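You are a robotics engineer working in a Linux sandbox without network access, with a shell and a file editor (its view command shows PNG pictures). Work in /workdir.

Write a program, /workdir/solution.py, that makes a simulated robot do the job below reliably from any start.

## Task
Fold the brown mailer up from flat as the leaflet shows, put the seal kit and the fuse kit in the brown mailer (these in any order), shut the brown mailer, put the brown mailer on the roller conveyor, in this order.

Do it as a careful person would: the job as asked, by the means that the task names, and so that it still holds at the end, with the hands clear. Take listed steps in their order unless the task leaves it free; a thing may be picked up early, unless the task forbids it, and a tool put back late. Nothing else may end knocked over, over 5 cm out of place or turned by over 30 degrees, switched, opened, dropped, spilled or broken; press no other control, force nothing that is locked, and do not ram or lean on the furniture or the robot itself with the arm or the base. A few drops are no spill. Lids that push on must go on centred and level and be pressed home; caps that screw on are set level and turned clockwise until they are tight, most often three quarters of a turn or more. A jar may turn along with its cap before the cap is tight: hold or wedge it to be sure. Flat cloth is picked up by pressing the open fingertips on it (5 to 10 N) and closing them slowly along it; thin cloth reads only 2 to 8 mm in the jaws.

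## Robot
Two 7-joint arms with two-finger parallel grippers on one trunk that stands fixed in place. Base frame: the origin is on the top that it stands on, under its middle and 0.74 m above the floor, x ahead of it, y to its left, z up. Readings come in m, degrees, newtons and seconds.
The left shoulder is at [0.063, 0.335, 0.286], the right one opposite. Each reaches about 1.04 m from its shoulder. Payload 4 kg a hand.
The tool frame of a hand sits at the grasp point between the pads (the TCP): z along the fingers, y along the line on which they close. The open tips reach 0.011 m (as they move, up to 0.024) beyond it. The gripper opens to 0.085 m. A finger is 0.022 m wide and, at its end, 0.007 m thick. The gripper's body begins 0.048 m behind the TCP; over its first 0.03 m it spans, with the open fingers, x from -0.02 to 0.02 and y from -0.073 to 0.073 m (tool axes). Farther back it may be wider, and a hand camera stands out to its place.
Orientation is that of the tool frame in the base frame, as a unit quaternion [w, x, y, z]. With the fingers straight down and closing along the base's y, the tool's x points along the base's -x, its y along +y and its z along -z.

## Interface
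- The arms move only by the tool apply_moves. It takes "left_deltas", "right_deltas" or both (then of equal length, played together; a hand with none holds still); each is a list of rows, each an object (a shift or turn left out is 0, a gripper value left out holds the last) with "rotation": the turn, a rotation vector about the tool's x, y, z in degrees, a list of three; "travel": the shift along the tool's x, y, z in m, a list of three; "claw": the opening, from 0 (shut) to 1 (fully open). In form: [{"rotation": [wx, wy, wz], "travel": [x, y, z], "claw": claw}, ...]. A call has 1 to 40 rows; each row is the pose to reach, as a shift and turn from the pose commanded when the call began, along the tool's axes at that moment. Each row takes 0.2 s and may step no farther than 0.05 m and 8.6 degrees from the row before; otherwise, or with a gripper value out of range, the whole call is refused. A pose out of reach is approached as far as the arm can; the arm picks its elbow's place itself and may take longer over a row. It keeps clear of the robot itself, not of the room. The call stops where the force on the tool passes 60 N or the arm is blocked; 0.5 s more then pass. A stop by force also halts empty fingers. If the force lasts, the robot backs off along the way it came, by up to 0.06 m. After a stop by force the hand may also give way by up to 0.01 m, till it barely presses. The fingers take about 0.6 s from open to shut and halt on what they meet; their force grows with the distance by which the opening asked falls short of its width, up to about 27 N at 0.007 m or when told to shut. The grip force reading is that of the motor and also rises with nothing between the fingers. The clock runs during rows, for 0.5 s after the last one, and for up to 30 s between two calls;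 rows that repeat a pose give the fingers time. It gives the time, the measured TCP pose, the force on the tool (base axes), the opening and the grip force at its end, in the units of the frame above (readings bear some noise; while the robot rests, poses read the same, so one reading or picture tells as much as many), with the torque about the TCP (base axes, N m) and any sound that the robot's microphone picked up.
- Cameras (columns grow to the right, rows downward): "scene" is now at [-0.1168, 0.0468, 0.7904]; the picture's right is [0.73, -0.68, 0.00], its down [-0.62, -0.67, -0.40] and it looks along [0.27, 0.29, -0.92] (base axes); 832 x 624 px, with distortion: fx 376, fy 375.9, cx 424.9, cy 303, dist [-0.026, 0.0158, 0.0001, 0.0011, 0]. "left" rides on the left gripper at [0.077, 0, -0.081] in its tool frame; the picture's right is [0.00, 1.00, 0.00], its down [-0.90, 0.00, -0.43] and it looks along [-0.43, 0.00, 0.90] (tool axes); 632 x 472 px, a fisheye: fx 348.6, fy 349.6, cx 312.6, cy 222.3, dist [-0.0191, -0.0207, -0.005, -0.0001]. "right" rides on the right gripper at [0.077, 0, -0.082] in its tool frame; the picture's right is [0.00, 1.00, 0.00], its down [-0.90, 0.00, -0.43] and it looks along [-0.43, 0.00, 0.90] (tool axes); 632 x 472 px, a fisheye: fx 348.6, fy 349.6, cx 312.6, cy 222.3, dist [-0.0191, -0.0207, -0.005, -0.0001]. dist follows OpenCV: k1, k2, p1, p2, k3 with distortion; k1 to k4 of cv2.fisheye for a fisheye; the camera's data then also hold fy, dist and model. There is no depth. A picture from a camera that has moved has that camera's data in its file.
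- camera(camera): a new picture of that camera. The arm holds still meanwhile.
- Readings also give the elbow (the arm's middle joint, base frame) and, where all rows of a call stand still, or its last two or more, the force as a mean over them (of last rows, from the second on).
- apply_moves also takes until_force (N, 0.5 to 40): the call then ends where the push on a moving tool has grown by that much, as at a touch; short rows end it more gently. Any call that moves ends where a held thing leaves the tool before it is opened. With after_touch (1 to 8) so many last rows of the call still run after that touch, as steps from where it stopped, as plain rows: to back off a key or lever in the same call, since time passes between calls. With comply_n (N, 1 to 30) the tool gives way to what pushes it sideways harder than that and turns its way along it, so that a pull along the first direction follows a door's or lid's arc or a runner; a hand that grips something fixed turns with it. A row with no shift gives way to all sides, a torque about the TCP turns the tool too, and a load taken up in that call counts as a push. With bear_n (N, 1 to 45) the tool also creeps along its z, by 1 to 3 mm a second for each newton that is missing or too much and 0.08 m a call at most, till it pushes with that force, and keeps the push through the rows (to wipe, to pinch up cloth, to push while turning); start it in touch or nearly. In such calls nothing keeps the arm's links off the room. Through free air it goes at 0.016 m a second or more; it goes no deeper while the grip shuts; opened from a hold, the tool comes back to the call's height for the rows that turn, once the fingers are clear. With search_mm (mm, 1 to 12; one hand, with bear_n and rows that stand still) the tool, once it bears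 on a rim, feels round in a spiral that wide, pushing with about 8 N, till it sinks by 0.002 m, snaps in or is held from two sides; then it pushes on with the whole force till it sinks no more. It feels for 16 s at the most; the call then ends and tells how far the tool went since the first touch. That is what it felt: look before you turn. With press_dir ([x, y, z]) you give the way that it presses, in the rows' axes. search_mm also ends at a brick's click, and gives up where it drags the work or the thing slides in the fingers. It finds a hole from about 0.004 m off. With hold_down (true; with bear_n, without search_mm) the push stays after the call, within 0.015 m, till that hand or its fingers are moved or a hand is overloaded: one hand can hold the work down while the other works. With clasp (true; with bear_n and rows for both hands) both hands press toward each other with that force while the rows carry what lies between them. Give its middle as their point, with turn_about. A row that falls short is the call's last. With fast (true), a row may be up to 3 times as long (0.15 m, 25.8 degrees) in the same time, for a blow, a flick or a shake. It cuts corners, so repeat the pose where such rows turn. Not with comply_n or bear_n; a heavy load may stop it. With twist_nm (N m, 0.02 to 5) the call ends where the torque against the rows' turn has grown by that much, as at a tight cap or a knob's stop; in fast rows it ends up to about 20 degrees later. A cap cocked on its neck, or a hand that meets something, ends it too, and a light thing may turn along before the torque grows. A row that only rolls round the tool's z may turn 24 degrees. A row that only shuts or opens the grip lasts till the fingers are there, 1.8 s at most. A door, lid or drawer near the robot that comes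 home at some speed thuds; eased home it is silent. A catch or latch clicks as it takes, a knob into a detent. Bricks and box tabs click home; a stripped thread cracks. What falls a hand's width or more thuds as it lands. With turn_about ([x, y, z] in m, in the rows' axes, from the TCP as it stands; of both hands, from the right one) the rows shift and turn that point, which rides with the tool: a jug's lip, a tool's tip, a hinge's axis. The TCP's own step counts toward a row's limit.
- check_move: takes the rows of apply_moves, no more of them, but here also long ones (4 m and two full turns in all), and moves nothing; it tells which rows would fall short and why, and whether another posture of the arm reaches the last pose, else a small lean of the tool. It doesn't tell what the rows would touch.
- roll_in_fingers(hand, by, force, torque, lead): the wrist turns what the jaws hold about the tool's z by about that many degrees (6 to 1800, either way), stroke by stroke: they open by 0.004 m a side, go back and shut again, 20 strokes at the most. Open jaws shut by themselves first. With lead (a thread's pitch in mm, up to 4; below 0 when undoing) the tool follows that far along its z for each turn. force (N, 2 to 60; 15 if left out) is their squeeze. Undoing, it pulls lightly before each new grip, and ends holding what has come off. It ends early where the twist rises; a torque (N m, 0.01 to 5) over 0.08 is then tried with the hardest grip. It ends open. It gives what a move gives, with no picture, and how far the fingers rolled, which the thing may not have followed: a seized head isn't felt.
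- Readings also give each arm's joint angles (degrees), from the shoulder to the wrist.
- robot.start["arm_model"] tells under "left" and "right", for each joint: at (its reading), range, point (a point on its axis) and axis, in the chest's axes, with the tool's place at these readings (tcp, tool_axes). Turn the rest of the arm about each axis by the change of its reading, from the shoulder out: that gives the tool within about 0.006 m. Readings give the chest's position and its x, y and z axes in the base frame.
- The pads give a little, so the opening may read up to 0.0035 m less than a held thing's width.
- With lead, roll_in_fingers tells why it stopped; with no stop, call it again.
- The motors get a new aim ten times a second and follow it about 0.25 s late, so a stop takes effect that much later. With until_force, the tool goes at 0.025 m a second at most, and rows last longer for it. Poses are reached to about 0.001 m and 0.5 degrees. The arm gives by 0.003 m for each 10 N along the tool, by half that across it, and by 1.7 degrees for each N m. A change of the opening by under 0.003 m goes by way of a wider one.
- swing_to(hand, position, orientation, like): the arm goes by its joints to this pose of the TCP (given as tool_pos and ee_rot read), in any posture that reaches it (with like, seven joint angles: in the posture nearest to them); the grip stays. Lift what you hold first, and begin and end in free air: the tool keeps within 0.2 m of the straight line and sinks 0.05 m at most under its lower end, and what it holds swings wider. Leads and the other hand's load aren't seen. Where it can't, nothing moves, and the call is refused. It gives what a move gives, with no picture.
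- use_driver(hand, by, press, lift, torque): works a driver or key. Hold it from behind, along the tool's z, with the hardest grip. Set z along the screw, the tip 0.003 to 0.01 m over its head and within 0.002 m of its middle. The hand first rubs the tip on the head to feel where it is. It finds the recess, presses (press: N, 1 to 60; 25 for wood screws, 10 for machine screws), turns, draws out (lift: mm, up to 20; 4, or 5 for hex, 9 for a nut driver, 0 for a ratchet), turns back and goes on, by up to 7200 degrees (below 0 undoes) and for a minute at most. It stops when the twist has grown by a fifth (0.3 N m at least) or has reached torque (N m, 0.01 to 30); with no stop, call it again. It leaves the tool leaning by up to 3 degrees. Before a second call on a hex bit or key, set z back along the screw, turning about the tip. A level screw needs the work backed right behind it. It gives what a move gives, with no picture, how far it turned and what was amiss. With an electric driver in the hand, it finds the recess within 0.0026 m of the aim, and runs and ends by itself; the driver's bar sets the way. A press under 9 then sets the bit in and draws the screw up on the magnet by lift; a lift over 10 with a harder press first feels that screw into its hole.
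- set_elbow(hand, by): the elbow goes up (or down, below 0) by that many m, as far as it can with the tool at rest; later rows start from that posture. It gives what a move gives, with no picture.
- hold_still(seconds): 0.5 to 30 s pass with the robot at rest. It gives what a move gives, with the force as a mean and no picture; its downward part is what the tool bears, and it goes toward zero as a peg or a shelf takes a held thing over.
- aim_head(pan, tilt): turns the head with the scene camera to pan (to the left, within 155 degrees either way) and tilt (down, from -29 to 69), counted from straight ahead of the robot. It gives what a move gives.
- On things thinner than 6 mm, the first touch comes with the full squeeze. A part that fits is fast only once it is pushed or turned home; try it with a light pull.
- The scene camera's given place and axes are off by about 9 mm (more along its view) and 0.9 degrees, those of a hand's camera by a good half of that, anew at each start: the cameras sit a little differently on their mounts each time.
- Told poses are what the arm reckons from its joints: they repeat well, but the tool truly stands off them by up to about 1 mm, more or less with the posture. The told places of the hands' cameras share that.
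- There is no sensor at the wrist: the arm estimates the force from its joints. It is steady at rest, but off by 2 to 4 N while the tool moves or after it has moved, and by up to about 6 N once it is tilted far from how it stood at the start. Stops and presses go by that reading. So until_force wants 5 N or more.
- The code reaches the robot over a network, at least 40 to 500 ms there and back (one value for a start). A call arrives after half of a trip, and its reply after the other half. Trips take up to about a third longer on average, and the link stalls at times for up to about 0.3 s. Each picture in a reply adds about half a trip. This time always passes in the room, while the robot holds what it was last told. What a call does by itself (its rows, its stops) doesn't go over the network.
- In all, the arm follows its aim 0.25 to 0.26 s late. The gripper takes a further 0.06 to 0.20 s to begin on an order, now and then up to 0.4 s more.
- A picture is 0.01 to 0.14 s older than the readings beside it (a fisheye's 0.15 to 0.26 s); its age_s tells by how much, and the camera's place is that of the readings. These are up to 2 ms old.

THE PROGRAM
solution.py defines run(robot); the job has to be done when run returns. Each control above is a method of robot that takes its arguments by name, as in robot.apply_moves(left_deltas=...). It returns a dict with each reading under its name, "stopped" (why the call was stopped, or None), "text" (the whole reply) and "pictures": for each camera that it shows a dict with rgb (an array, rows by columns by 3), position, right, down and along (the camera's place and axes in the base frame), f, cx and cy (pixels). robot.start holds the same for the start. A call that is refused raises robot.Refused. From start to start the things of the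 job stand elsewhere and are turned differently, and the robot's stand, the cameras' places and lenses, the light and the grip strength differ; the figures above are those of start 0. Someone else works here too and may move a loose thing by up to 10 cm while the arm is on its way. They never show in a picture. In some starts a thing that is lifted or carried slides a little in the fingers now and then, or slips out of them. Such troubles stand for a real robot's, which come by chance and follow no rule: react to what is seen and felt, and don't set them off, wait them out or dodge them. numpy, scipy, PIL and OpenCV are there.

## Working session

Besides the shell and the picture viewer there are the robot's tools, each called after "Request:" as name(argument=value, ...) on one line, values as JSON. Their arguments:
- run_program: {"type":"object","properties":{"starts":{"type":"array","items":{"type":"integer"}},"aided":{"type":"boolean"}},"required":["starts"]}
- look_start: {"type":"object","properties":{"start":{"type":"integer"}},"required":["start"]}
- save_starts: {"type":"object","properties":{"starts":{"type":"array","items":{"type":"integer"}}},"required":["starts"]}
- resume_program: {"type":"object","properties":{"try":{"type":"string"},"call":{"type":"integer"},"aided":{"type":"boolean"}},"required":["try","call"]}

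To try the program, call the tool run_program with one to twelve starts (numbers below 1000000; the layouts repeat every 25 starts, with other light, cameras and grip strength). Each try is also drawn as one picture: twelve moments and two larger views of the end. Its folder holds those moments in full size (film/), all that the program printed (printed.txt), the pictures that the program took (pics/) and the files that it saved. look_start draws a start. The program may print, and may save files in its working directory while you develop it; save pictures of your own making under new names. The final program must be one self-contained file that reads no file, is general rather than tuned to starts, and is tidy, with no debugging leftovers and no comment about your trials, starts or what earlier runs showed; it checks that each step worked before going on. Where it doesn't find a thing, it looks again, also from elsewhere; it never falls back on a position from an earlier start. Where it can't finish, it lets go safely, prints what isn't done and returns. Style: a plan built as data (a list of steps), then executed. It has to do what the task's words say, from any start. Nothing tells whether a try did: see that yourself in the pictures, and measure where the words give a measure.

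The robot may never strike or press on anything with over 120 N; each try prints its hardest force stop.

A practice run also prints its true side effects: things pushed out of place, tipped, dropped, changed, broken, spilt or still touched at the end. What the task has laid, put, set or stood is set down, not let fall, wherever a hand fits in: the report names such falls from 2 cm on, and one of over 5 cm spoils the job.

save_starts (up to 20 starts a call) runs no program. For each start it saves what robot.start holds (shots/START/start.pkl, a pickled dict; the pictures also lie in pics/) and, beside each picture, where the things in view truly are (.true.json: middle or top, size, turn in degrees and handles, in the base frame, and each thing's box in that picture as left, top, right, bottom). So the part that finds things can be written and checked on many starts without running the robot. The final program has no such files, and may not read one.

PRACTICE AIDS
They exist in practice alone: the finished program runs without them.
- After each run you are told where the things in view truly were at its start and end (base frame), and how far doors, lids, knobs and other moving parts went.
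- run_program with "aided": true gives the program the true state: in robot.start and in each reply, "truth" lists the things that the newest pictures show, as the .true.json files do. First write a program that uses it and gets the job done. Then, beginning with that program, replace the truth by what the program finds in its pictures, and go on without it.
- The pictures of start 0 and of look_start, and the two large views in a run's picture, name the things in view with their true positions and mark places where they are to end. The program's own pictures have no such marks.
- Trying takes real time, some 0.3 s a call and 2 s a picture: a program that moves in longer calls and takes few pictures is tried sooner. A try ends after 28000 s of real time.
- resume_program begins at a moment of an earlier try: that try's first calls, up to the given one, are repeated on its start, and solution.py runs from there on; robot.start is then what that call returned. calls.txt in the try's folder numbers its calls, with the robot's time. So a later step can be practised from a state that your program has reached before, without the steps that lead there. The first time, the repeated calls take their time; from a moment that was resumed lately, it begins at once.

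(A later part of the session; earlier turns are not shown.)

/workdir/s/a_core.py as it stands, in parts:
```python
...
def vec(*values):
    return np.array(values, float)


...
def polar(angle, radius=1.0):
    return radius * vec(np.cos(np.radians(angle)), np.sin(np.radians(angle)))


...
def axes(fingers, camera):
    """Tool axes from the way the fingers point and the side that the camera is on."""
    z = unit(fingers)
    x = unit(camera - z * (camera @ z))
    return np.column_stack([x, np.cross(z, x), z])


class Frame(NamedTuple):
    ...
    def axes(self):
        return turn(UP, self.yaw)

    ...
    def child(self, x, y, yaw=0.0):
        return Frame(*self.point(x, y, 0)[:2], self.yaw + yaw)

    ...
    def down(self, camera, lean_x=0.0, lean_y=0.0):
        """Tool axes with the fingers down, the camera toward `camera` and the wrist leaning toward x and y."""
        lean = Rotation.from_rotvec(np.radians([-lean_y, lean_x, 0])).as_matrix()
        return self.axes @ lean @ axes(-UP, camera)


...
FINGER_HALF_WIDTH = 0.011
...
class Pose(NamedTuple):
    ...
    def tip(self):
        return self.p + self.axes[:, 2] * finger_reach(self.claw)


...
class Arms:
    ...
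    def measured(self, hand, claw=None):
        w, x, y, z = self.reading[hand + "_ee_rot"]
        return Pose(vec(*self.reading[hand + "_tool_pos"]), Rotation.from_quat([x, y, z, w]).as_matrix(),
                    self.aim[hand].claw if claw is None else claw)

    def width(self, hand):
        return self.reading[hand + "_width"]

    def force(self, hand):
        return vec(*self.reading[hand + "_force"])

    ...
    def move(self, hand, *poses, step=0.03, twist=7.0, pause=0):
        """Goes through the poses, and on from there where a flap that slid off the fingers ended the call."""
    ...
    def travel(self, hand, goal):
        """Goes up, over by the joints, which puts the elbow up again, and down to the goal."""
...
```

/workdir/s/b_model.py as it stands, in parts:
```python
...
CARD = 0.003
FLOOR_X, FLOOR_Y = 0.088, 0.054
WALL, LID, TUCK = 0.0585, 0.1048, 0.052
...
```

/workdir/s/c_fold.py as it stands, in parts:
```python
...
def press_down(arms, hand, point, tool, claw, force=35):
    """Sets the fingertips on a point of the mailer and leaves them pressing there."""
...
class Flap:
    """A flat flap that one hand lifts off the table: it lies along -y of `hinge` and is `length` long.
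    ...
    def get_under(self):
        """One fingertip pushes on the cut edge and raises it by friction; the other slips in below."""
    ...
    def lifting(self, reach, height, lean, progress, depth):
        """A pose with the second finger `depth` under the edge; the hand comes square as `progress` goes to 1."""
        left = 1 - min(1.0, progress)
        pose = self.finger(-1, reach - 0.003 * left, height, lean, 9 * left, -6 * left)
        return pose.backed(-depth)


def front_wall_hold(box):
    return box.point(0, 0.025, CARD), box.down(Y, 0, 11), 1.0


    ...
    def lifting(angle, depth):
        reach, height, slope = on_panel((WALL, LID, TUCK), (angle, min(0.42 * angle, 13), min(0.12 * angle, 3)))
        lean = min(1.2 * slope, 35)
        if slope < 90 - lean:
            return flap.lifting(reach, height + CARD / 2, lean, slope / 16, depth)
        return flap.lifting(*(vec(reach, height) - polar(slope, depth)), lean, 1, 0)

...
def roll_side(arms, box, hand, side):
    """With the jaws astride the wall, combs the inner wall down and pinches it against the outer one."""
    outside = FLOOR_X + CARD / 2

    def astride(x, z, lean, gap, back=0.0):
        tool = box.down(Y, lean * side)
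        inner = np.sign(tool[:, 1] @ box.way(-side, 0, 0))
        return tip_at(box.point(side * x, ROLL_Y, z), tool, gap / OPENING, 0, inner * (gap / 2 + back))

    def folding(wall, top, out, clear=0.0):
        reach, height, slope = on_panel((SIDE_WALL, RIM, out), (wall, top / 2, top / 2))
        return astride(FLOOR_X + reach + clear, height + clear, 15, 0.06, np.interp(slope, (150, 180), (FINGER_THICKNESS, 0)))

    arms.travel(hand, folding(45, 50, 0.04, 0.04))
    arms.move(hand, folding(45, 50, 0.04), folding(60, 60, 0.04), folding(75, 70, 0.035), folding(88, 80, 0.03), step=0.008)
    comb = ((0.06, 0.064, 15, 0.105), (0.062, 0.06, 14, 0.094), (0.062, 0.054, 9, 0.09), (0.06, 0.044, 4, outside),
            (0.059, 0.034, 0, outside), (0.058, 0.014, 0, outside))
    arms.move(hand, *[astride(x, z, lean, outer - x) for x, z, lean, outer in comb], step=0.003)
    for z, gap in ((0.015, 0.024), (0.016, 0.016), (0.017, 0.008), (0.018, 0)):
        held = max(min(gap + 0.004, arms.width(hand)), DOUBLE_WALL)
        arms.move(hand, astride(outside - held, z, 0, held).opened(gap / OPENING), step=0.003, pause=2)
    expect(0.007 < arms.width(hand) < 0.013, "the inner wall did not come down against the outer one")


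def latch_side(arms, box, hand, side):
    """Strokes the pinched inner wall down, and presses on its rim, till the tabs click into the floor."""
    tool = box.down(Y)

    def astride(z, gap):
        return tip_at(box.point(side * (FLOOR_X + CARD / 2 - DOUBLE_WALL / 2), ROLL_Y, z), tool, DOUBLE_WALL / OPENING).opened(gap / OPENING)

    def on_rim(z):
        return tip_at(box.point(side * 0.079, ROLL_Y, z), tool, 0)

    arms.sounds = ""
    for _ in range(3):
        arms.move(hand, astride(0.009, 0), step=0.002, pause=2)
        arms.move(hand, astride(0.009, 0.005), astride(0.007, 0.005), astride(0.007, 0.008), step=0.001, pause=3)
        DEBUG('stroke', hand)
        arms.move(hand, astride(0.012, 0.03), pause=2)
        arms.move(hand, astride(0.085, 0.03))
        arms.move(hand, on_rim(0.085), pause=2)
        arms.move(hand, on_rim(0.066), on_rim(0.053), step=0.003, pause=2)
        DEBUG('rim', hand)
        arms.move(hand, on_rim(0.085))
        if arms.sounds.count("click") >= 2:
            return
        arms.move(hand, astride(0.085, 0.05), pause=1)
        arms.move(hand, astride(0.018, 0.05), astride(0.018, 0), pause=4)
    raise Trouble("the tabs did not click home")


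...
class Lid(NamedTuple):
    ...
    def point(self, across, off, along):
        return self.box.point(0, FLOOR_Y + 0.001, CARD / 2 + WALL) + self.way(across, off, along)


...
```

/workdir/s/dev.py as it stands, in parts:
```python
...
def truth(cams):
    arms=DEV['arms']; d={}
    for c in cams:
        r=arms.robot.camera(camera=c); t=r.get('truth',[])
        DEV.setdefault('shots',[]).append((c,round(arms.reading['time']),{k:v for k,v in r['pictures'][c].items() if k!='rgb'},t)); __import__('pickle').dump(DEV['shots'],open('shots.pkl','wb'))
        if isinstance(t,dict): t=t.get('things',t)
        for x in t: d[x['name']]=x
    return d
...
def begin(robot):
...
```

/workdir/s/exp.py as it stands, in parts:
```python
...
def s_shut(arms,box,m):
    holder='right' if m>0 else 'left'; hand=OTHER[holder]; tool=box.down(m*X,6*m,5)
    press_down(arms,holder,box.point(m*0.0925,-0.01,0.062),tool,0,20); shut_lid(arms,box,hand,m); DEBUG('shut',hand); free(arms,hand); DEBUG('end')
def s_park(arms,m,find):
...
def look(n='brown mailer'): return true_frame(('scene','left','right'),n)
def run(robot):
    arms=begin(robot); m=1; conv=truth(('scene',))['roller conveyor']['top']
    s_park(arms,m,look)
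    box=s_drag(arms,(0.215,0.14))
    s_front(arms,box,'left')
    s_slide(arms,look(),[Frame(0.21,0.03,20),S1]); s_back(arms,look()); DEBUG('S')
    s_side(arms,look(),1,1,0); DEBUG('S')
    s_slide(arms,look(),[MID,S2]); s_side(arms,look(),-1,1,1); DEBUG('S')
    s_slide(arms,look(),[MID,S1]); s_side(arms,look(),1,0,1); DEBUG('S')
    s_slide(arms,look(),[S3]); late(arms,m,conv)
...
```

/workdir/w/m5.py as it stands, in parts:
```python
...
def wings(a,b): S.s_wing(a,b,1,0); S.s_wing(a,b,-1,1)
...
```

Request:
run_program(starts=[22,14,21], aided=true)

```text
start 22: the program crashed; ended at 575 s after 234 calls; force stops 0; side effects: mailer is still touched; mailer left side is still touched; mailer left inner is still touched; picture: runs/034_start22/film.png
truly, at the start (base frame, m): brown mailer middle [0.217, 0.152, 0.002], turned 112.0 degrees; seal kit middle [0.292, -0.174, 0.009], turned -92.0 degrees; brown mailer inside top [0.214, 0.15, 0.003], turned 112.0 degrees; fuse kit middle [0.153, -0.103, 0.009], turned -75.0 degrees; roller conveyor top [0.135, 0.575, 0.05], turned 90.0 degrees; brown mailer left front ear middle [0.334, 0.081, 0.002], turned to -0.0 degrees (shut 90.0, open 0.0); brown mailer left wall top middle [0.273, 0.012, 0.002], turned to 0.0 degrees (shut 90.0, open 0.0); brown mailer left inner wall middle [0.285, -0.018, 0.002], turned to 0.0 degrees (shut 90.0, open 0.0); brown mailer left outer wall middle [0.261, 0.042, 0.002], turned to -0.0 degrees (shut 90.0, open 0.0); brown mailer front wall middle [0.295, 0.183, 0.002], turned to 0.0 degrees (shut 90.0, open 0.0); first dispatch roller middle [0.337, 0.575, 0.038], turned to 0.0 degrees (shut 0.0, open 360.0); second dispatch roller middle [0.306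, 0.575, 0.038], turned to 0.0 degrees (shut 0.0, open 360.0); third dispatch roller middle [0.275, 0.575, 0.038], turned to 0.0 degrees (shut 0.0, open 360.0); brown mailer left back ear middle [0.181, 0.02, 0.002], turned to 0.0 degrees (shut 90.0, open 0.0); fourth dispatch roller middle [0.244, 0.575, 0.038], turned to 0.0 degrees (shut 0.0, open 360.0); fifth dispatch roller middle [0.213, 0.575, 0.038], turned to 0.0 degrees (shut 0.0, open 360.0)
truly, at the end (base frame, m): brown mailer middle [0.188, 0.001, 0.002], turned -134.0 degrees; seal kit middle [0.178, -0.341, 0.009], turned 180.0 degrees; brown mailer inside top [0.191, -0.001, 0.003], turned -134.0 degrees; fuse kit middle [0.166, -0.262, 0.009], turned 0.0 degrees; roller conveyor top [0.135, 0.575, 0.05], turned 90.0 degrees; brown mailer left outer wall middle [0.249, 0.065, 0.031], turned to 90.0 degrees (shut 90.0, open 0.0); brown mailer left inner wall middle [0.245, 0.06, 0.031], turned to 87.2 degrees (shut 90.0, open 0.0); brown mailer left front ear middle [0.224, 0.085, 0.031], turned to 89.5 degrees (shut 90.0, open 0.0); brown mailer left wall top middle [0.247, 0.062, 0.06], turned to 93.3 degrees (shut 90.0, open 0.0); brown mailer right back ear middle [0.151, -0.083, 0.031], turned to 86.4 degrees (shut 90.0, open 0.0); brown mailer left back ear middle [0.271, 0.04, 0.031], turned to 89.5 degrees (shut 90.0, open 0.0); brown mailer back wall middle [0.228, -0.038, 0.031], turned to 85.5 degrees (shut 90.0, open 0.0); brown mailer right front ear middle [0.104, -0.038, 0.031], turned to 85.8 degrees (shut 90.0, open 0.0); brown mailer right outer wall middle [0.105, -0.083, 0.002], turned to 0.2 degrees (shut 90.0, open 0.0); brown mailer front wall middle [0.148, 0.04, 0.031],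 turned to 86.6 degrees (shut 90.0, open 0.0); brown mailer right wall top middle [0.082, -0.107, 0.002], turned to -0.0 degrees (shut 90.0, open 0.0)
truly, parts that move: brown mailer left front ear turns from 90 (shut) to 0 (open) degrees: -0 at the start, -73.8 to 152.2 on the way, 89.5 at the end; brown mailer left wall top turns from 90 (shut) to 0 (open) degrees: 0 at the start, 0 to 96.6 on the way, 93.3 at the end; brown mailer left inner wall turns from 90 (shut) to 0 (open) degrees: 0 at the start, 0 to 109.9 on the way, 87.2 at the end; brown mailer left outer wall turns from 90 (shut) to 0 (open) degrees: -0 at the start, -0 to 90.4 on the way, 90 at the end; brown mailer front wall turns from 90 (shut) to 0 (open) degrees: 0 at the start, 0 to 153.6 on the way, 86.6 at the end; first dispatch roller turns from 0 (shut) to 360 (open) degrees: 0 at the start, 0 to 0 on the way, 0 at the end; second dispatch roller turns from 0 (shut) to 360 (open) degrees: 0 at the start, 0 to 0 on the way, 0 at the end; third dispatch roller turns from 0 (shut) to 360 (open) degrees: 0 at the start, 0 to 0 on the way, 0 at the end
grip Grip(hand='left', lean=15, shift=0) 0.021
put: above 0.0011 [2.2 0.7 2. ]
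grip Grip(hand='left', lean=0, shift=0) 0.024
put: above -0.0002 [2.  0.7 1.6]
drag Frame(x=0.217, y=0.152, yaw=112.0)
edge: low 0.0005 off 0.0012 True [2.7 0.  1.8]
front t=134 |l e=[1 0 0] F=[2 1 2] w=0.0464 | [0.217, 0.153] 112.0 F=92 LFe=-30 RFe=-30
slid t=188 | [0.2, -0.009] -42.0
edge: low 0.0003 off 0.0020 True [ 3.6 -0.3  0.4]
back t=274 |l e=[0 0 0] F=[0 0 0] w=0.0 | [0.2, -0.009] -42.0 B=90 F=88 LBe=-40 LFe=-36 lid=-40 RBe=-40
S t=293 | [0.2, -0.009] -42.0 tuck=1
ears t=352 |r e=[0 0 0] F=[ 0  0 -2] w=0.0 | [0.2, -0.01] -42.0 B=85 F=86 RBe=87 RFe=86
S t=374 | [0.2, -0.01] -42.0
slid t=404 | [0.188, 0.0] -134.0
ears t=464 |l e=[ 0 -1  0] F=[1 0 3] w=0.0 | [0.188, 0.0] -134.0 B=84 LBe=86 LFe=86
edge: low 0.0005 off 0.0030 True [1.9 0.4 1.2]
up t=498 |l e=[1 0 1] F=[1 0 1] w=0.0468 | [0.188, 0.001] -134.0 Li=1 Lt=46
  ! 522 heard click, click 
roll t=524 |l e=[ 1  1 -1] F=[ 4  4 -1] w=0.0097 | [0.188, 0.001] -134.0 B=86 LBe=90 LFe=90 Li=101 Lo=90 Lt=80
stroke t=528 |l e=[2 0 3] F=[3 3 8] w=0.0094 | [0.188, 0.001] -134.0 Li=100 Lt=81
rim t=536 |l e=[-1 -1  6] F=[-2  0 16] w=0.0 | [0.188, 0.001] -134.0 Li=91 Lt=88
stroke t=546 |l e=[1 0 2] F=[4 3 8] w=0.0097 | [0.188, 0.001] -134.0 Lt=90
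rim t=553 |l e=[ 0 -1  6] F=[ 0  1 19] w=0.0 | [0.188, 0.001] -134.0 Li=86 Lt=94
stroke t=563 |l e=[1 0 3] F=[2 3 7] w=0.0097 | [0.188, 0.001] -134.0 Li=87 Lt=94
rim t=570 |l e=[0 0 6] F=[-2  4 19] w=0.0 | [0.188, 0.001] -134.0 Li=86 Lt=94
Traceback (most recent call last):
  File "solution.py", line 869, in run
    s_slide(arms,look(),[MID,S2]); s_side(arms,look(),-1,1,1); DEBUG('S')
                                   ~~~~~~^^^^^^^^^^^^^^^^^^^^
  File "solution.py", line 830, in s_side
    raise_side(arms,box,hand,side); DEBUG('up',hand); roll_side(arms,box,hand,side); DEBUG('roll',hand); latch_side(arms,box,hand,side)
                                                                                                         ~~~~~~~~~~^^^^^^^^^^^^^^^^^^^^
  File "solution.py", line 547, in latch_side
    raise Trouble("the tabs did not click home")
<run_path>.Trouble: the tabs did not click home

start 14: the program crashed; ended at 161 s after 72 calls; force stops 0; side effects: none; picture: runs/034_start14/film.png
truly, at the start (base frame, m): brown mailer middle [0.275, 0.244, 0.002], turned 64.0 degrees; seal kit middle [0.335, -0.172, 0.009], turned -89.0 degrees; brown mailer inside top [0.271, 0.246, 0.003], turned 64.0 degrees; fuse kit middle [0.171, -0.174, 0.009], turned 75.0 degrees; roller conveyor top [0.135, 0.625, 0.05], turned 90.0 degrees; brown mailer left front ear middle [0.301, 0.11, 0.002], turned to -0.0 degrees (shut 90.0, open 0.0); first dispatch roller middle [0.337, 0.625, 0.038], turned to 0.0 degrees (shut 0.0, open 360.0); second dispatch roller middle [0.306, 0.625, 0.038], turned to 0.0 degrees (shut 0.0, open 360.0); third dispatch roller middle [0.275, 0.625, 0.038], turned to 0.0 degrees (shut 0.0, open 360.0); fourth dispatch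 roller middle [0.244, 0.625, 0.038], turned to 0.0 degrees (shut 0.0, open 360.0); brown mailer left wall top middle [0.209, 0.108, 0.002], turned to 0.0 degrees (shut 90.0, open 0.0); brown mailer front wall middle [0.35, 0.208, 0.002], turned to 0.0 degrees (shut 90.0, open 0.0); brown mailer left inner wall middle [0.195, 0.079, 0.002], turned to 0.0 degrees (shut 90.0, open 0.0); fifth dispatch roller middle [0.213, 0.625, 0.038], turned to 0.0 degrees (shut 0.0, open 360.0); brown mailer left outer wall middle [0.223, 0.138, 0.002], turned to -0.0 degrees (shut 90.0, open 0.0); sixth dispatch roller middle [0.182, 0.625, 0.038], turned to 0.0 degrees (shut 0.0, open 360.0)
truly, at the end (base frame, m): brown mailer middle [0.275, 0.246, 0.002], turned 64.0 degrees; seal kit middle [0.163, -0.262, 0.009], turned 0.0 degrees; brown mailer inside top [0.272, 0.248, 0.003], turned 64.0 degrees; fuse kit middle [0.176, -0.342, 0.009], turned 0.0 degrees; roller conveyor top [0.135, 0.625, 0.05], turned 90.0 degrees; brown mailer right front ear middle [0.396, 0.308, 0.005], turned to -0.0 degrees (shut 90.0, open 0.0); brown mailer front wall middle [0.35, 0.209, 0.005], turned to 6.6 degrees (shut 90.0, open 0.0); brown mailer right outer wall middle [0.327, 0.352, 0.002], turned to 0.0 degrees (shut 90.0, open 0.0); brown mailer right wall top middle [0.341, 0.381, 0.002], turned to -0.0 degrees (shut 90.0, open 0.0); brown mailer right inner wall middle [0.355, 0.41, 0.002], turned to -0.0 degrees (shut 90.0, open 0.0); brown mailer right back ear middle [0.249, 0.379, 0.002], turned to 0.0 degrees (shut 90.0, open 0.0); brown mailer back wall middle [0.2, 0.282, 0.002], turned to 0.0 degrees (shut 90.0, open 0.0); brown mailer left front ear middle [0.301, 0.112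, 0.005], turned to 0.0 degrees (shut 90.0, open 0.0); brown mailer left outer wall middle [0.224, 0.14, 0.002], turned to 0.0 degrees (shut 90.0, open 0.0); brown mailer left wall top middle [0.209, 0.11, 0.002], turned to -0.0 degrees (shut 90.0, open 0.0); brown mailer left back ear middle [0.154, 0.184, 0.002], turned to 0.1 degrees (shut 90.0, open 0.0)
truly, parts that move: brown mailer left front ear turns from 90 (shut) to 0 (open) degrees: -0 at the start, -0 to -0 on the way, 0 at the end; first dispatch roller turns from 0 (shut) to 360 (open) degrees: 0 at the start, 0 to 0 on the way, 0 at the end; second dispatch roller turns from 0 (shut) to 360 (open) degrees: 0 at the start, 0 to 0 on the way, 0 at the end; third dispatch roller turns from 0 (shut) to 360 (open) degrees: 0 at the start, 0 to 0 on the way, 0 at the end; fourth dispatch roller turns from 0 (shut) to 360 (open) degrees: 0 at the start, 0 to 0 on the way, 0 at the end; brown mailer left wall top turns from 90 (shut) to 0 (open) degrees: 0 at the start, 0 to 0 on the way, -0 at the end; brown mailer front wall turns from 90 (shut) to 0 (open) degrees: 0 at the start, 0 to 6.6 on the way, 6.6 at the end; brown mailer left inner wall turns from 90 (shut) to 0 (open) degrees: 0 at the start, 0 to 0 on the way, 0 at the end
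grip Grip(hand='left', lean=15, shift=0) 0.021
put: above 0.0001 [-3.2 -0.3  3.8]
grip Grip(hand='left', lean=0, shift=0) 0.024
put: above 0.0005 [-1.9 -1.5  4.1]
drag Frame(x=0.275, y=0.244, yaw=64.0)
edge: low 0.0003 off -0.0008 True [ 0.3 -0.6  5.7]
front t=135 |l e=[ 0 -1 -1] F=[-1  1  4] w=0.0467 | [0.275, 0.246] 64.0 F=7
Traceback (most recent call last):
  File "solution.py", line 867, in run
    s_slide(arms,look(),[Frame(0.21,0.03,20),S1]); s_back(arms,look()); DEBUG('S')
    ~~~~~~~^^^^^^^^^^^^^^^^^^^^^^^^^^^^^^^^^^^^^^
  File "solution.py", line 824, in s_slide
    def s_slide(arms,box,stops): hand=slide(arms,box,stops); arms.rest(hand); DEBUG('slid')
                                      ~~~~~^^^^^^^^^^^^^^^^
  File "solution.py", line 565, in slide
    expect(0.001 < arms.width(hand) < 0.005, "the front wall is not between the fingers")
    ~~~~~~^^^^^^^^^^^^^^^^^^^^^^^^^^^^^^^^^^^^^^^^^^^^^^^^^^^^^^^^^^^^^^^^^^^^^^^^^^^^^^^
  File "solution.py", line 21, in expect
    raise Trouble(complaint)
<run_path>.Trouble: the front wall is not between the fingers

start 21: the program crashed; ended at 1031 s after 441 calls; force stops 1, the hardest at 66 N; side effects: mailer lid is still touched; mailer flap is still touched; mailer right roll is still touched; picture: runs/034_start21/film.png
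truly, at the start (base frame, m): brown mailer middle [0.232, 0.156, 0.002], turned 60.0 degrees; seal kit middle [0.171, -0.124, 0.009], turned 174.0 degrees; brown mailer inside top [0.229, 0.158, 0.003], turned 60.0 degrees; fuse kit middle [0.259, -0.268, 0.009], turned -109.0 degrees; roller conveyor top [0.135, 0.575, 0.05], turned 90.0 degrees; first dispatch roller middle [0.337, 0.575, 0.038], turned to 0.0 degrees (shut 0.0, open 360.0); brown mailer left front ear middle [0.248, 0.02, 0.002], turned to -0.0 degrees (shut 90.0, open 0.0); brown mailer front wall middle [0.304, 0.113, 0.002], turned to 0.0 degrees (shut 90.0, open 0.0); second dispatch roller middle [0.306, 0.575, 0.038], turned to 0.0 degrees (shut 0.0, open 360.0); third dispatch roller middle [0.275, 0.575, 0.038], turned to 0.0 degrees (shut 0.0, open 360.0); fourth dispatch roller middle [0.244, 0.575, 0.038], turned to 0.0 degrees (shut 0.0, open 360.0); brown mailer right front ear middle [0.358, 0.208, 0.002], turned to -0.0 degrees (shut 90.0, open 0.0); brown mailer left outer wall middle [0.173, 0.054, 0.002], turned to -0.0 degrees (shut 90.0, open 0.0); brown mailer right inner wall middle [0.325, 0.314, 0.002], turned to 0.0 degrees (shut 90.0, open 0.0); brown mailer left wall top middle [0.156, 0.025, 0.002], turned to 0.0 degrees (shut 90.0, open 0.0); fifth dispatch roller middle [0.213, 0.575, 0.038], turned to 0.0 degrees (shut 0.0, open 360.0)
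truly, at the end (base frame, m): brown mailer middle [0.177, -0.001, 0.002], turned -84.0 degrees; seal kit middle [0.176, 0.001, 0.029], turned 96.0 degrees; fuse kit middle [0.18, -0.001, 0.012], turned 5.0 degrees; roller conveyor top [0.135, 0.575, 0.05], turned 90.0 degrees; brown mailer right wall top middle [0.185, -0.086, 0.061], turned to 88.4 degrees (shut 90.0, open 0.0); brown mailer tuck flap middle [0.205, 0.002, 0.184], turned to 39.8 degrees (shut 90.0, open 0.0); brown mailer right lid wing middle [0.212, -0.073, 0.112], turned to 93.7 degrees (shut 90.0, open 0.0); brown mailer right outer wall middle [0.186, -0.089, 0.031], turned to 89.5 degrees (shut 90.0, open 0.0); brown mailer right inner wall middle [0.185, -0.082, 0.032], turned to 90.9 degrees (shut 90.0, open 0.0); brown mailer right front ear middle [0.154, -0.089, 0.031], turned to 89.4 degrees (shut 90.0, open 0.0); brown mailer lid middle [0.226, 0.004, 0.113], turned to 2.3 degrees (shut 90.0, open 0.0); brown mailer left lid wing middle [0.197, 0.077, 0.112], turned to 95.0 degrees (shut 90.0, open 0.0); brown mailer front wall middle [0.122, -0.007, 0.031], turned to 87.7 degrees (shut 90.0, open 0.0); brown mailer left wall top middle [0.168, 0.084, 0.061], turned to 88.4 degrees (shut 90.0, open 0.0); brown mailer back wall middle [0.23, 0.004, 0.031], turned to 91.3 degrees (shut 90.0, open 0.0); brown mailer left inner wall middle [0.168, 0.08, 0.032], turned to 90.9 degrees (shut 90.0, open 0.0)
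truly, parts that move: first dispatch roller turns from 0 (shut) to 360 (open) degrees: 0 at the start, 0 to 0 on the way, 0 at the end; brown mailer left front ear turns from 90 (shut) to 0 (open) degrees: -0 at the start, -79.9 to 151.4 on the way, 89.5 at the end; brown mailer front wall turns from 90 (shut) to 0 (open) degrees: 0 at the start, 0 to 152.4 on the way, 87.7 at the end; second dispatch roller turns from 0 (shut) to 360 (open) degrees: 0 at the start, 0 to 0 on the way, 0 at the end; third dispatch roller turns from 0 (shut) to 360 (open) degrees: 0 at the start, 0 to 0 on the way, 0 at the end; fourth dispatch roller turns from 0 (shut) to 360 (open) degrees: 0 at the start, 0 to 0 on the way, 0 at the end; brown mailer right front ear turns from 90 (shut) to 0 (open) degrees: -0 at the start, -50.1 to 152.8 on the way, 89.4 at the end; brown mailer left outer wall turns from 90 (shut) to 0 (open) degrees: -0 at the start, -0 to 90.3 on the way, 89.5 at the end
F=[ 2 -4  3] w=0.0122 | [0.192, -0.001] -89.0 lid=-41 Rw=162
wing free t=822 |r e=[1 0 1] F=[ 0 -3  2] w=0.0809 | [0.192, -0.001] -89.0 Rw=94
w t=843 | [0.192, -0.001] -89.0
wing 30 t=879 |l e=[0 0 1] F=[ 1  2 -3] w=0.0231 | [0.19, -0.001] -90.0 F=88 Lw=33
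wing 60 t=881 |l e=[0 0 1] F=[0 5 0] w=0.0415 | [0.19, -0.001] -90.0 Lw=61 lid=-23
wing 90 t=883 |l e=[0 0 1] F=[-2  3  0] w=0.0609 | [0.19, -0.001] -90.0 Lw=90 lid=-32
wing shut t=892 |l e=[0 0 0] F=[0 2 0] w=0.0122 | [0.19, -0.001] -90.0 Lw=164 lid=-40
wing free t=896 |l e=[0 0 1] F=[-1  1  0] w=0.0802 | [0.19, -0.001] -90.0 Lw=95
S t=916 | [0.189, -0.001] -90.0
grip Grip(hand='left', lean=0, shift=0) 0.009
put: above 0.0003 [ 0.4 -0.9  1.1]
grip Grip(hand='left', lean=0, shift=0) 0.024
put: above 0.0004 [ 0.8 -0.4  0.6]
kits t=987 | [0.189, -0.001] -90.0
[('fuse kit', [0.192, -0.001, 0.012], 0.0), ('seal kit', [0.189, 0.001, 0.029], 90.0)]
lid 0 t=1025 |l e=[2 0 0] F=[ 6 -1  0] w=0.0751 | [0.189, 0.0] -89.0 B=90 lid=-2 tuck=57
Traceback (most recent call last):
  File "solution.py", line 871, in run
    s_slide(arms,look(),[S3]); late(arms,m,conv)
                               ~~~~^^^^^^^^^^^^^
  File "solution.py", line 874, in late
    finish(arms,m,conv)
    ~~~~~~^^^^^^^^^^^^^
  File "solution.py", line 880, in finish
    s_shut(arms,look(),m)
    ~~~~~~^^^^^^^^^^^^^^^
  File "solution.py", line 849, in s_shut
    press_down(arms,holder,box.point(m*0.0925,-0.01,0.062),tool,0,20); shut_lid(arms,box,hand,m); DEBUG('shut',hand); free(arms,hand); DEBUG('end')
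                                                                       ~~~~~~~~^^^^^^^^^^^^^^^^^
  File "solution.py", line 664, in shut_lid
    arms.move(hand, pushing(angle, along, gap), step=0.004)
    ~~~~~~~~~^^^^^^^^^^^^^^^^^^^^^^^^^^^^^^^^^^^^^^^^^^^^^^
  File "solution.py", line 263, in move
    expect("left the tool" in stopped, f"the {hand} hand was stopped: {stopped}")
    ~~~~~~^^^^^^^^^^^^^^^^^^^^^^^^^^^^^^^^^^^^^^^^^^^^^^^^^^^^^^^^^^^^^^^^^^^^^^^
  File "solution.py", line 21, in expect
    raise Trouble(complaint)
<run_path>.Trouble: the left hand was stopped: stopped in row 3 (left hand): the force on the tool passed its limit at 66 N (the readings are from after the stop); the commanded pose is now the measured one
```

```bash
cd /workdir; sed -n '5,200p' runs/034_start21/printed.txt | grep -v "^S \|^slid\|heard" | cut -c1-200 | head -42; tail -22 runs/034_start21/calls.txt | tr '\n' ';'; grep -n "" runs/034_start21/calls.txt | sed -n '1p'
```

```text
drag Frame(x=0.232, y=0.156, yaw=60.0)
edge: low 0.0006 off 0.0014 True [ 1.  -1.1 -1.6]
front t=133 |l e=[1 0 0] F=[-1  0  2] w=0.0469 | [0.232, 0.157] 60.0 F=91 LFe=-27 RFe=-27
edge: low 0.0004 off 0.0024 True [0.3 0.6 0.1]
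back t=266 |l e=[0 0 0] F=[-2  0  0] w=0.0 | [0.199, -0.007] -43.0 B=90 F=89 LBe=-41 LFe=-39 lid=-41 RBe=-41
ears t=345 |r e=[ 0 -1  0] F=[ 2 -5  0] w=0.0 | [0.2, -0.008] -43.0 B=85 F=87 RBe=86 RFe=86
ears t=456 |l e=[0 1 1] F=[-2 -2  0] w=0.0 | [0.19, 0.0] -134.0 B=82 LBe=85 LFe=86
edge: low 0.0004 off 0.0035 True [1.6 1.2 0.3]
up t=491 |l e=[1 0 1] F=[-2 -1  0] w=0.0462 | [0.19, 0.0] -134.0 Li=1 Lt=45
roll t=516 |l e=[ 1  1 -1] F=[ 3  0 -3] w=0.0092 | [0.19, 0.0] -134.0 B=86 LBe=90 LFe=90 Li=109 Lo=90 Lt=71
stroke t=522 |l e=[1 1 0] F=[2 3 2] w=0.0092 | [0.19, 0.0] -134.0 Li=104 Lt=77
rim t=529 |l e=[-1 -2  6] F=[-4 -2 16] w=0.0 | [0.19, 0.0] -134.0 Li=92 Lt=89
edge: low -0.0004 off 0.0023 True [ 1.3 -1.9  0.3]
up t=637 |r e=[ 0 -1  0] F=[ 2 -1  0] w=0.0462 | [0.191, 0.0] -46.0 F=89 Li=91 Ri=1 Rt=46
roll t=664 |r e=[ 0  0 -1] F=[ 3 -4 -3] w=0.0092 | [0.191, 0.0] -46.0 RBe=90 RFe=90 Ri=108 Ro=90 Rt=72
stroke t=668 |r e=[1 1 2] F=[ 2 -5  7] w=0.0092 | [0.191, 0.0] -46.0 Ri=99 Rt=82
rim t=675 |r e=[-1  2  5] F=[-4 -2 15] w=0.0 | [0.191, 0.0] -46.0 Ri=91 Rt=88
w t=722 | [0.198, -0.002] -90.0
lid held t=733 |l e=[ 0 -1  0] F=[-2  0 -1] w=0.0027 | [0.196, -0.001, 0.003] -90.0
tuck 45 t=743 |r e=[ 3 -1  0] F=[ 7 -2 -1] w=0.0 |l e=[-2 -1  1] F=[-7  1  1] w=0.0031 | [0.193, -0.001, 0.003] -91.0 tilt 1 tuck=35
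tuck 90 t=746 |r e=[1 0 1] F=[ 4 -2  2] w=0.0 |l e=[-1 -1  0] F=[-5  2  1] w=0.0031 | [0.194, 0.0] -91.0 tuck=93
tuck 132 t=748 |r e=[0 1 1] F=[ 3 -4  6] w=0.0 |l e=[ 0 -1  0] F=[-4  2  1] w=0.0027 | [0.195, 0.0] -90.0 tuck=130
tuck free t=758 |r e=[1 0 0] F=[ 1 -2  1] w=0.0 | [0.196, -0.001] -90.0 tuck=74
w t=771 | [0.196, -0.001] -90.0
wing 30 t=806 |r e=[ 0 -1  0] F=[ 1 -6  0] w=0.0235 | [0.192, -0.001] -89.0 Rw=30
wing 60 t=808 |r e=[ 1 -1  1] F=[ 2 -5  2] w=0.0415 | [0.192, -0.001] -89.0 lid=-23 Rw=58
wing 90 t=810 |r e=[ 0 -1  1] F=[ 0 -7  3] w=0.0598 | [0.192, -0.001] -89.0 lid=-32 Rw=88
wing shut t=818 |r e=[0 0 0] F=[ 2 -4  3] w=0.0122 | [0.192, -0.001] -89.0 lid=-41 Rw=162
wing free t=822 |r e=[1 0 1] F=[ 0 -3  2] w=0.0809 | [0.192, -0.001] -89.0 Rw=94
w t=843 | [0.192, -0.001] -89.0
wing 30 t=879 |l e=[0 0 1] F=[ 1  2 -3] w=0.0231 | [0.19, -0.001] -90.0 F=88 Lw=33
wing 60 t=881 |l e=[0 0 1] F=[0 5 0] w=0.0415 | [0.19, -0.001] -90.0 Lw=61 lid=-23
wing 90 t=883 |l e=[0 0 1] F=[-2  3  0] w=0.0609 | [0.19, -0.001] -90.0 Lw=90 lid=-32
wing shut t=892 |l e=[0 0 0] F=[0 2 0] w=0.0122 | [0.19, -0.001] -90.0 Lw=164 lid=-40
wing free t=896 |l e=[0 0 1] F=[-1  1  0] w=0.0802 | [0.19, -0.001] -90.0 Lw=95
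grip Grip(hand='left', lean=0, shift=0) 0.009
put: above 0.0003 [ 0.4 -0.9  1.1]
grip Grip(hand='left', lean=0, shift=0) 0.024
put: above 0.0004 [ 0.8 -0.4  0.6]
kits t=987 | [0.189, -0.001] -90.0
[('fuse kit', [0.192, -0.001, 0.012], 0.0), ('seal kit', [0.189, 0.001, 0.029], 90.0)]
lid 0 t=1025 |l e=[2 0 0] F=[ 6 -1  0] w=0.0751 | [0.189, 0.0] -89.0 B=90 lid=-2 tuck=57
420 982.3 s apply_moves;421 983.1 s apply_moves;422 985.9 s swing_to;423 986.9 s apply_moves;424 987.0 s camera;425 987.2 s camera;426 988.0 s apply_moves;427 995.7 s swing_to;428 997.1 s apply_moves;429 998.1 s apply_moves;430 1005.7 s apply_moves;431 1007.8 s apply_moves;432 1009.4 s apply_moves;433 1010.4 s apply_moves;434 1018.4 s swing_to;435 1019.8 s apply_moves;436 1021.0 s apply_moves;437 1025.2 s apply_moves;438 1025.3 s camera;439 1027.2 s apply_moves;440 1029.7 s apply_moves;441 1030.8 s apply_moves;1:1 0.1 s camera
```

View /workdir/runs/034_start21/film.png

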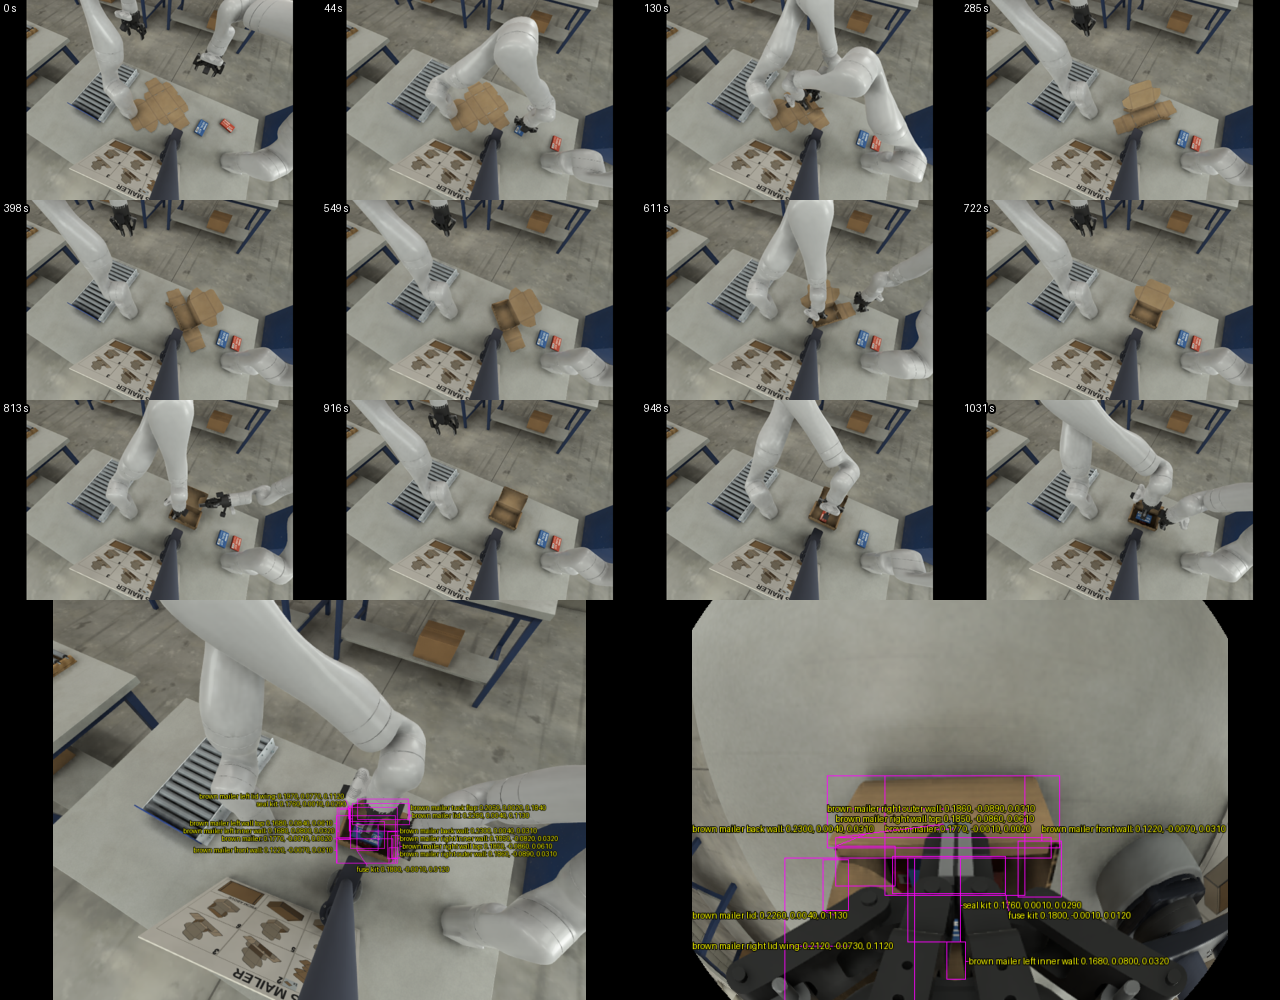

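```bash
cd /workdir
sed -n 38,60p runs/034_start14/calls.txt | tr '\n' ';'
python3 - <<'E'
p='s/c_fold.py'; s=open(p).read()
s=s.replace('''    arms.sounds = ""
    for _ in range(3):''','''    for _ in range(3):''').replace('''    arms.travel(hand, folding(45, 50, 0.04, 0.04))''','''    arms.sounds = ""
    arms.travel(hand, folding(45, 50, 0.04, 0.04))''')
open(p,'w').write(s)
p='s/exp.py'; s=open(p).read()
s=s.replace("tool=box.down(m*X,6*m,5)\n    press_down(arms,holder,box.point(m*0.0925,-0.01,0.062),tool,0,20)","tool=box.down(m*X,30*m,20)\n    press_down(arms,holder,box.point(m*0.0845,-0.01,0.0625)+tool@vec(FINGER_HALF_WIDTH,0,0),tool,0,20)")
s=s.replace("def run(robot):\n    arms=begin(robot); m=1;","""def probe(arms):
    box=look(); hand='left'; print(box)
    press_down(arms,'right',*front_wall_hold(box),30)
    mv=arms.move
    def slow(h,*poses,**k):
        for p in poses:
            mv(h,p,**k)
            if arms.aim[h].tip[2]<0.045:
                d=truth(('left',)); f=d.get('brown mailer front wall',{}); print('tip',(box.axes.T@(arms.measured(h).tip-box.point(0,0,0))*1000).round(1),'e',(box.axes.T@(arms.measured(h).p-arms.aim[h].p)*1000).round(1),'F',(box.axes.T@arms.force(h)).round(),'H',(box.axes.T@arms.force('right')).round(),(arms.measured('right').tip*1000).round(1),f.get('now'),f.get('centre'),arms.width(h))
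    flap = Flap(arms, hand, box.child(0, -FLOOR_Y), WALL)
    arms.move=slow; flap.get_under()
    arms.move(hand, *[flap.lifting(*(polar(a, WALL) + vec(0, CARD / 2)), min(22, 0.6 * (a - 10)), (a - 10) / 30, 0.009) for a in range(20, 41, 10)], step=0.004, twist=3)
def run(robot):
    arms=begin(robot); m=1
    if 50<arms.reading['time']<200: return probe(arms)
    if arms.reading['time']>900: return close(arms,m,(0.135,0.575))
   """)
s=s.replace("    s_shut(arms,look(),m)\n","    close(arms,m,conv)\ndef close(arms,m,conv):\n    s_shut(arms,look(),m)\n")
open(p,'w').write(s)
E
sh w/mk; cd w; python3 m1.py | grep -A3 "^shut"
```

```text
38 77.8 s apply_moves;39 78.8 s apply_moves;40 86.6 s apply_moves;41 88.7 s apply_moves;42 90.3 s apply_moves;43 91.2 s apply_moves;44 93.9 s swing_to;45 95.8 s apply_moves;46 97.0 s apply_moves;47 98.0 s apply_moves;48 99.0 s apply_moves;49 100.8 s apply_moves;50 101.8 s apply_moves;51 105.2 s apply_moves;52 106.0 s apply_moves;53 109.0 s apply_moves;54 113.2 s apply_moves;55 116.2 s apply_moves;56 131.8 s hold_still;57 134.8 s apply_moves;58 134.8 s camera;59 136.5 s apply_moves;60 139.4 s swing_to;shut         t= 786 l.J7=11 l.post=25 r.J4=1
carry        t= 823 r.J4=2 r.post=12
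carry        t= 871 r.J4=2
```

```bash
cd /workdir; sed -n 30,38p runs/034_start14/calls.txt | tr '\n' ';'; sed -i 's/box.down(m\*X,30\*m,20)/box.down(m*X,29*m,24)/' s/exp.py; sh w/mk; cd w; python3 m1.py | grep -A1 "^shut"
```

```text
30 64.2 s swing_to;31 65.2 s apply_moves;32 66.0 s apply_moves;33 68.8 s swing_to;34 69.8 s apply_moves;35 69.9 s camera;36 70.8 s apply_moves;37 76.0 s swing_to;38 77.8 s apply_moves;shut         t= 786 l.J7=11 l.post=25 r.J4=5
carry        t= 823 r.J4=2 r.post=12
```

Request:
resume_program(try="034_start14", call=35, aided=true)

```text
start 14: the program ran to its end; ended at 118 s after 42 calls; force stops 0; side effects: mailer is still touched; picture: runs/035_start14/film.png
truly, at the start (base frame, m): brown mailer middle [0.275, 0.244, 0.002], turned 64.0 degrees; seal kit middle [0.335, -0.172, 0.009], turned -89.0 degrees; brown mailer inside top [0.271, 0.246, 0.003], turned 64.0 degrees; fuse kit middle [0.171, -0.174, 0.009], turned 75.0 degrees; roller conveyor top [0.135, 0.625, 0.05], turned 90.0 degrees; brown mailer left front ear middle [0.301, 0.11, 0.002], turned to -0.0 degrees (shut 90.0, open 0.0); first dispatch roller middle [0.337, 0.625, 0.038], turned to 0.0 degrees (shut 0.0, open 360.0); second dispatch roller middle [0.306, 0.625, 0.038], turned to 0.0 degrees (shut 0.0, open 360.0); third dispatch roller middle [0.275, 0.625, 0.038], turned to 0.0 degrees (shut 0.0, open 360.0); fourth dispatch roller middle [0.244, 0.625, 0.038], turned to 0.0 degrees (shut 0.0, open 360.0); brown mailer left wall top middle [0.209, 0.108, 0.002], turned to 0.0 degrees (shut 90.0, open 0.0); brown mailer front wall middle [0.35, 0.208, 0.002], turned to 0.0 degrees (shut 90.0, open 0.0); brown mailer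 left inner wall middle [0.195, 0.079, 0.002], turned to 0.0 degrees (shut 90.0, open 0.0); fifth dispatch roller middle [0.213, 0.625, 0.038], turned to 0.0 degrees (shut 0.0, open 360.0); brown mailer left outer wall middle [0.223, 0.138, 0.002], turned to -0.0 degrees (shut 90.0, open 0.0); sixth dispatch roller middle [0.182, 0.625, 0.038], turned to 0.0 degrees (shut 0.0, open 360.0)
truly, at the end (base frame, m): brown mailer middle [0.275, 0.246, 0.002], turned 64.0 degrees; seal kit middle [0.163, -0.262, 0.009], turned 0.0 degrees; brown mailer inside top [0.272, 0.247, 0.003], turned 64.0 degrees; fuse kit middle [0.176, -0.342, 0.009], turned 0.0 degrees; roller conveyor top [0.135, 0.625, 0.05], turned 90.0 degrees; brown mailer front wall middle [0.35, 0.209, 0.002], turned to -0.0 degrees (shut 90.0, open 0.0); brown mailer back wall middle [0.2, 0.282, 0.002], turned to 0.0 degrees (shut 90.0, open 0.0); brown mailer right outer wall middle [0.327, 0.352, 0.002], turned to 0.0 degrees (shut 90.0, open 0.0); brown mailer left front ear middle [0.301, 0.112, 0.002], turned to 0.0 degrees (shut 90.0, open 0.0); brown mailer right back ear middle [0.249, 0.379, 0.002], turned to 0.0 degrees (shut 90.0, open 0.0); brown mailer left outer wall middle [0.223, 0.14, 0.002], turned to 0.1 degrees (shut 90.0, open 0.0); brown mailer right front ear middle [0.397, 0.307, 0.002], turned to 0.0 degrees (shut 90.0, open 0.0); brown mailer left back ear middle [0.154, 0.184, 0.002], turned to 0.0 degrees (shut 90.0, open 0.0); brown mailer lid middle [0.126, 0.318, 0.002], turned to -0.0 degrees (shut 90.0, open 0.0); brown mailer right wall top middle [0.341, 0.381, 0.002], turned to -0.0 degrees (shut 90.0, open 0.0); brown mailer left wall top middle [0.209, 0.11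, 0.002], turned to -0.0 degrees (shut 90.0, open 0.0)
truly, parts that move: brown mailer left front ear turns from 90 (shut) to 0 (open) degrees: -0 at the start, -0 to -0 on the way, 0 at the end; first dispatch roller turns from 0 (shut) to 360 (open) degrees: 0 at the start, 0 to 0 on the way, 0 at the end; second dispatch roller turns from 0 (shut) to 360 (open) degrees: 0 at the start, 0 to 0 on the way, 0 at the end; third dispatch roller turns from 0 (shut) to 360 (open) degrees: 0 at the start, 0 to 0 on the way, 0 at the end; fourth dispatch roller turns from 0 (shut) to 360 (open) degrees: 0 at the start, 0 to 0 on the way, 0 at the end; brown mailer left wall top turns from 90 (shut) to 0 (open) degrees: 0 at the start, 0 to 0 on the way, -0 at the end; brown mailer front wall turns from 90 (shut) to 0 (open) degrees: 0 at the start, 0 to 10.8 on the way, -0 at the end; brown mailer left inner wall turns from 90 (shut) to 0 (open) degrees: 0 at the start, 0 to 0 on the way, 0 at the end
Frame(x=0.275, y=0.244, yaw=64.0)
tip [   1.6 -133.8    6.2] e [0.3 0.4 0.2] F [-2.  2.  3.] H [-8. -2. 30.] [253.5 256.7   3. ] 0.1 [0.35, 0.208, 0.002] 0.0467
tip [   1.7 -134.2    6.7] e [0.4 0.1 0.7] F [-1.  2.  3.] H [-8. -2. 30.] [253.5 256.8   3. ] 0.1 [0.35, 0.208, 0.002] 0.0467
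tip [   1.7 -134.2    6.6] e [0.4 0.1 0.6] F [-2.  2.  3.] H [-8. -2. 30.] [253.5 256.8   3. ] 0.1 [0.35, 0.208, 0.002] 0.0467
tip [   1.5 -134.1    6.1] e [0.2 0.  0.1] F [-1.  2.  3.] H [-8. -2. 30.] [253.4 256.8   2.8] 0.1 [0.35, 0.209, 0.002] 0.0467
tip [   1.4 -134.2    6.4] e [ 0.1 -0.   0.4] F [-1.  1.  2.] H [-8. -2. 30.] [253.4 256.8   2.8] 0.1 [0.35, 0.209, 0.002] 0.0467
tip [   1.  -133.7   -0.2] e [-0.2  0.5 -0.4] F [-0.  2.  2.] H [-7. -2. 30.] [253.5 256.9   2.8] 0.1 [0.35, 0.209, 0.002] 0.0467
tip [   1.1 -133.8   -0.1] e [-0.2  0.5 -0.3] F [1. 1. 2.] H [-7. -2. 30.] [253.5 257.    2.8] 0.1 [0.35, 0.209, 0.002] 0.0467
edge: low 0.0002 off -0.0005 True [-0.2 -0.5  3.7]
tip [   1.2 -125.7    0.1] e [ 0.  -1.9 -0.1] F [ 0. -2.  5.] H [-7. -2. 29.] [253.5 257.1   2.8] -0.0 [0.35, 0.209, 0.002] 0.0467
tip [   1.  -124.8    5.3] e [-0.6 -1.8 -0.4] F [-1. -3.  1.] H [-7. -2. 29.] [253.5 257.2   2.8] 6.8 [0.35, 0.209, 0.005] 0.0467
tip [   0.5 -122.7    5.7] e [ 0.2 -2.4  0.2] F [-1. -2.  1.] H [-6. -2. 29.] [253.4 257.3   2.8] 0.7 [0.35, 0.209, 0.002] 0.0467
tip [  -1.1 -125.4    5.3] e [ 0.5 -2.3  0.1] F [ 2. -2.  2.] H [-6. -2. 29.] [253.4 257.6   2.8] 0.6 [0.35, 0.209, 0.002] 0.0467
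tip [  -0.1 -123.    13.8] e [-0.1 -3.8 -0.2] F [-2. -5.  0.] H [-6. -2. 29.] [253.4 257.7   2.8] 10.8 [0.35, 0.209, 0.007] 0.0467
tip [   0.2 -113.6   20.9] e [0.2 0.2 0.1] F [-1.  0.  2.] H [-6. -3. 29.] [253.3 257.8   2.8] -0.0 [0.35, 0.209, 0.002] 0.0467
tip [  -0.  -106.1   26.8] e [-0.1  0.4 -0.3] F [-1.  1.  3.] H [-5. -2. 29.] [253.3 257.8   2.8] -0.0 [0.35, 0.209, 0.002] 0.0467
```

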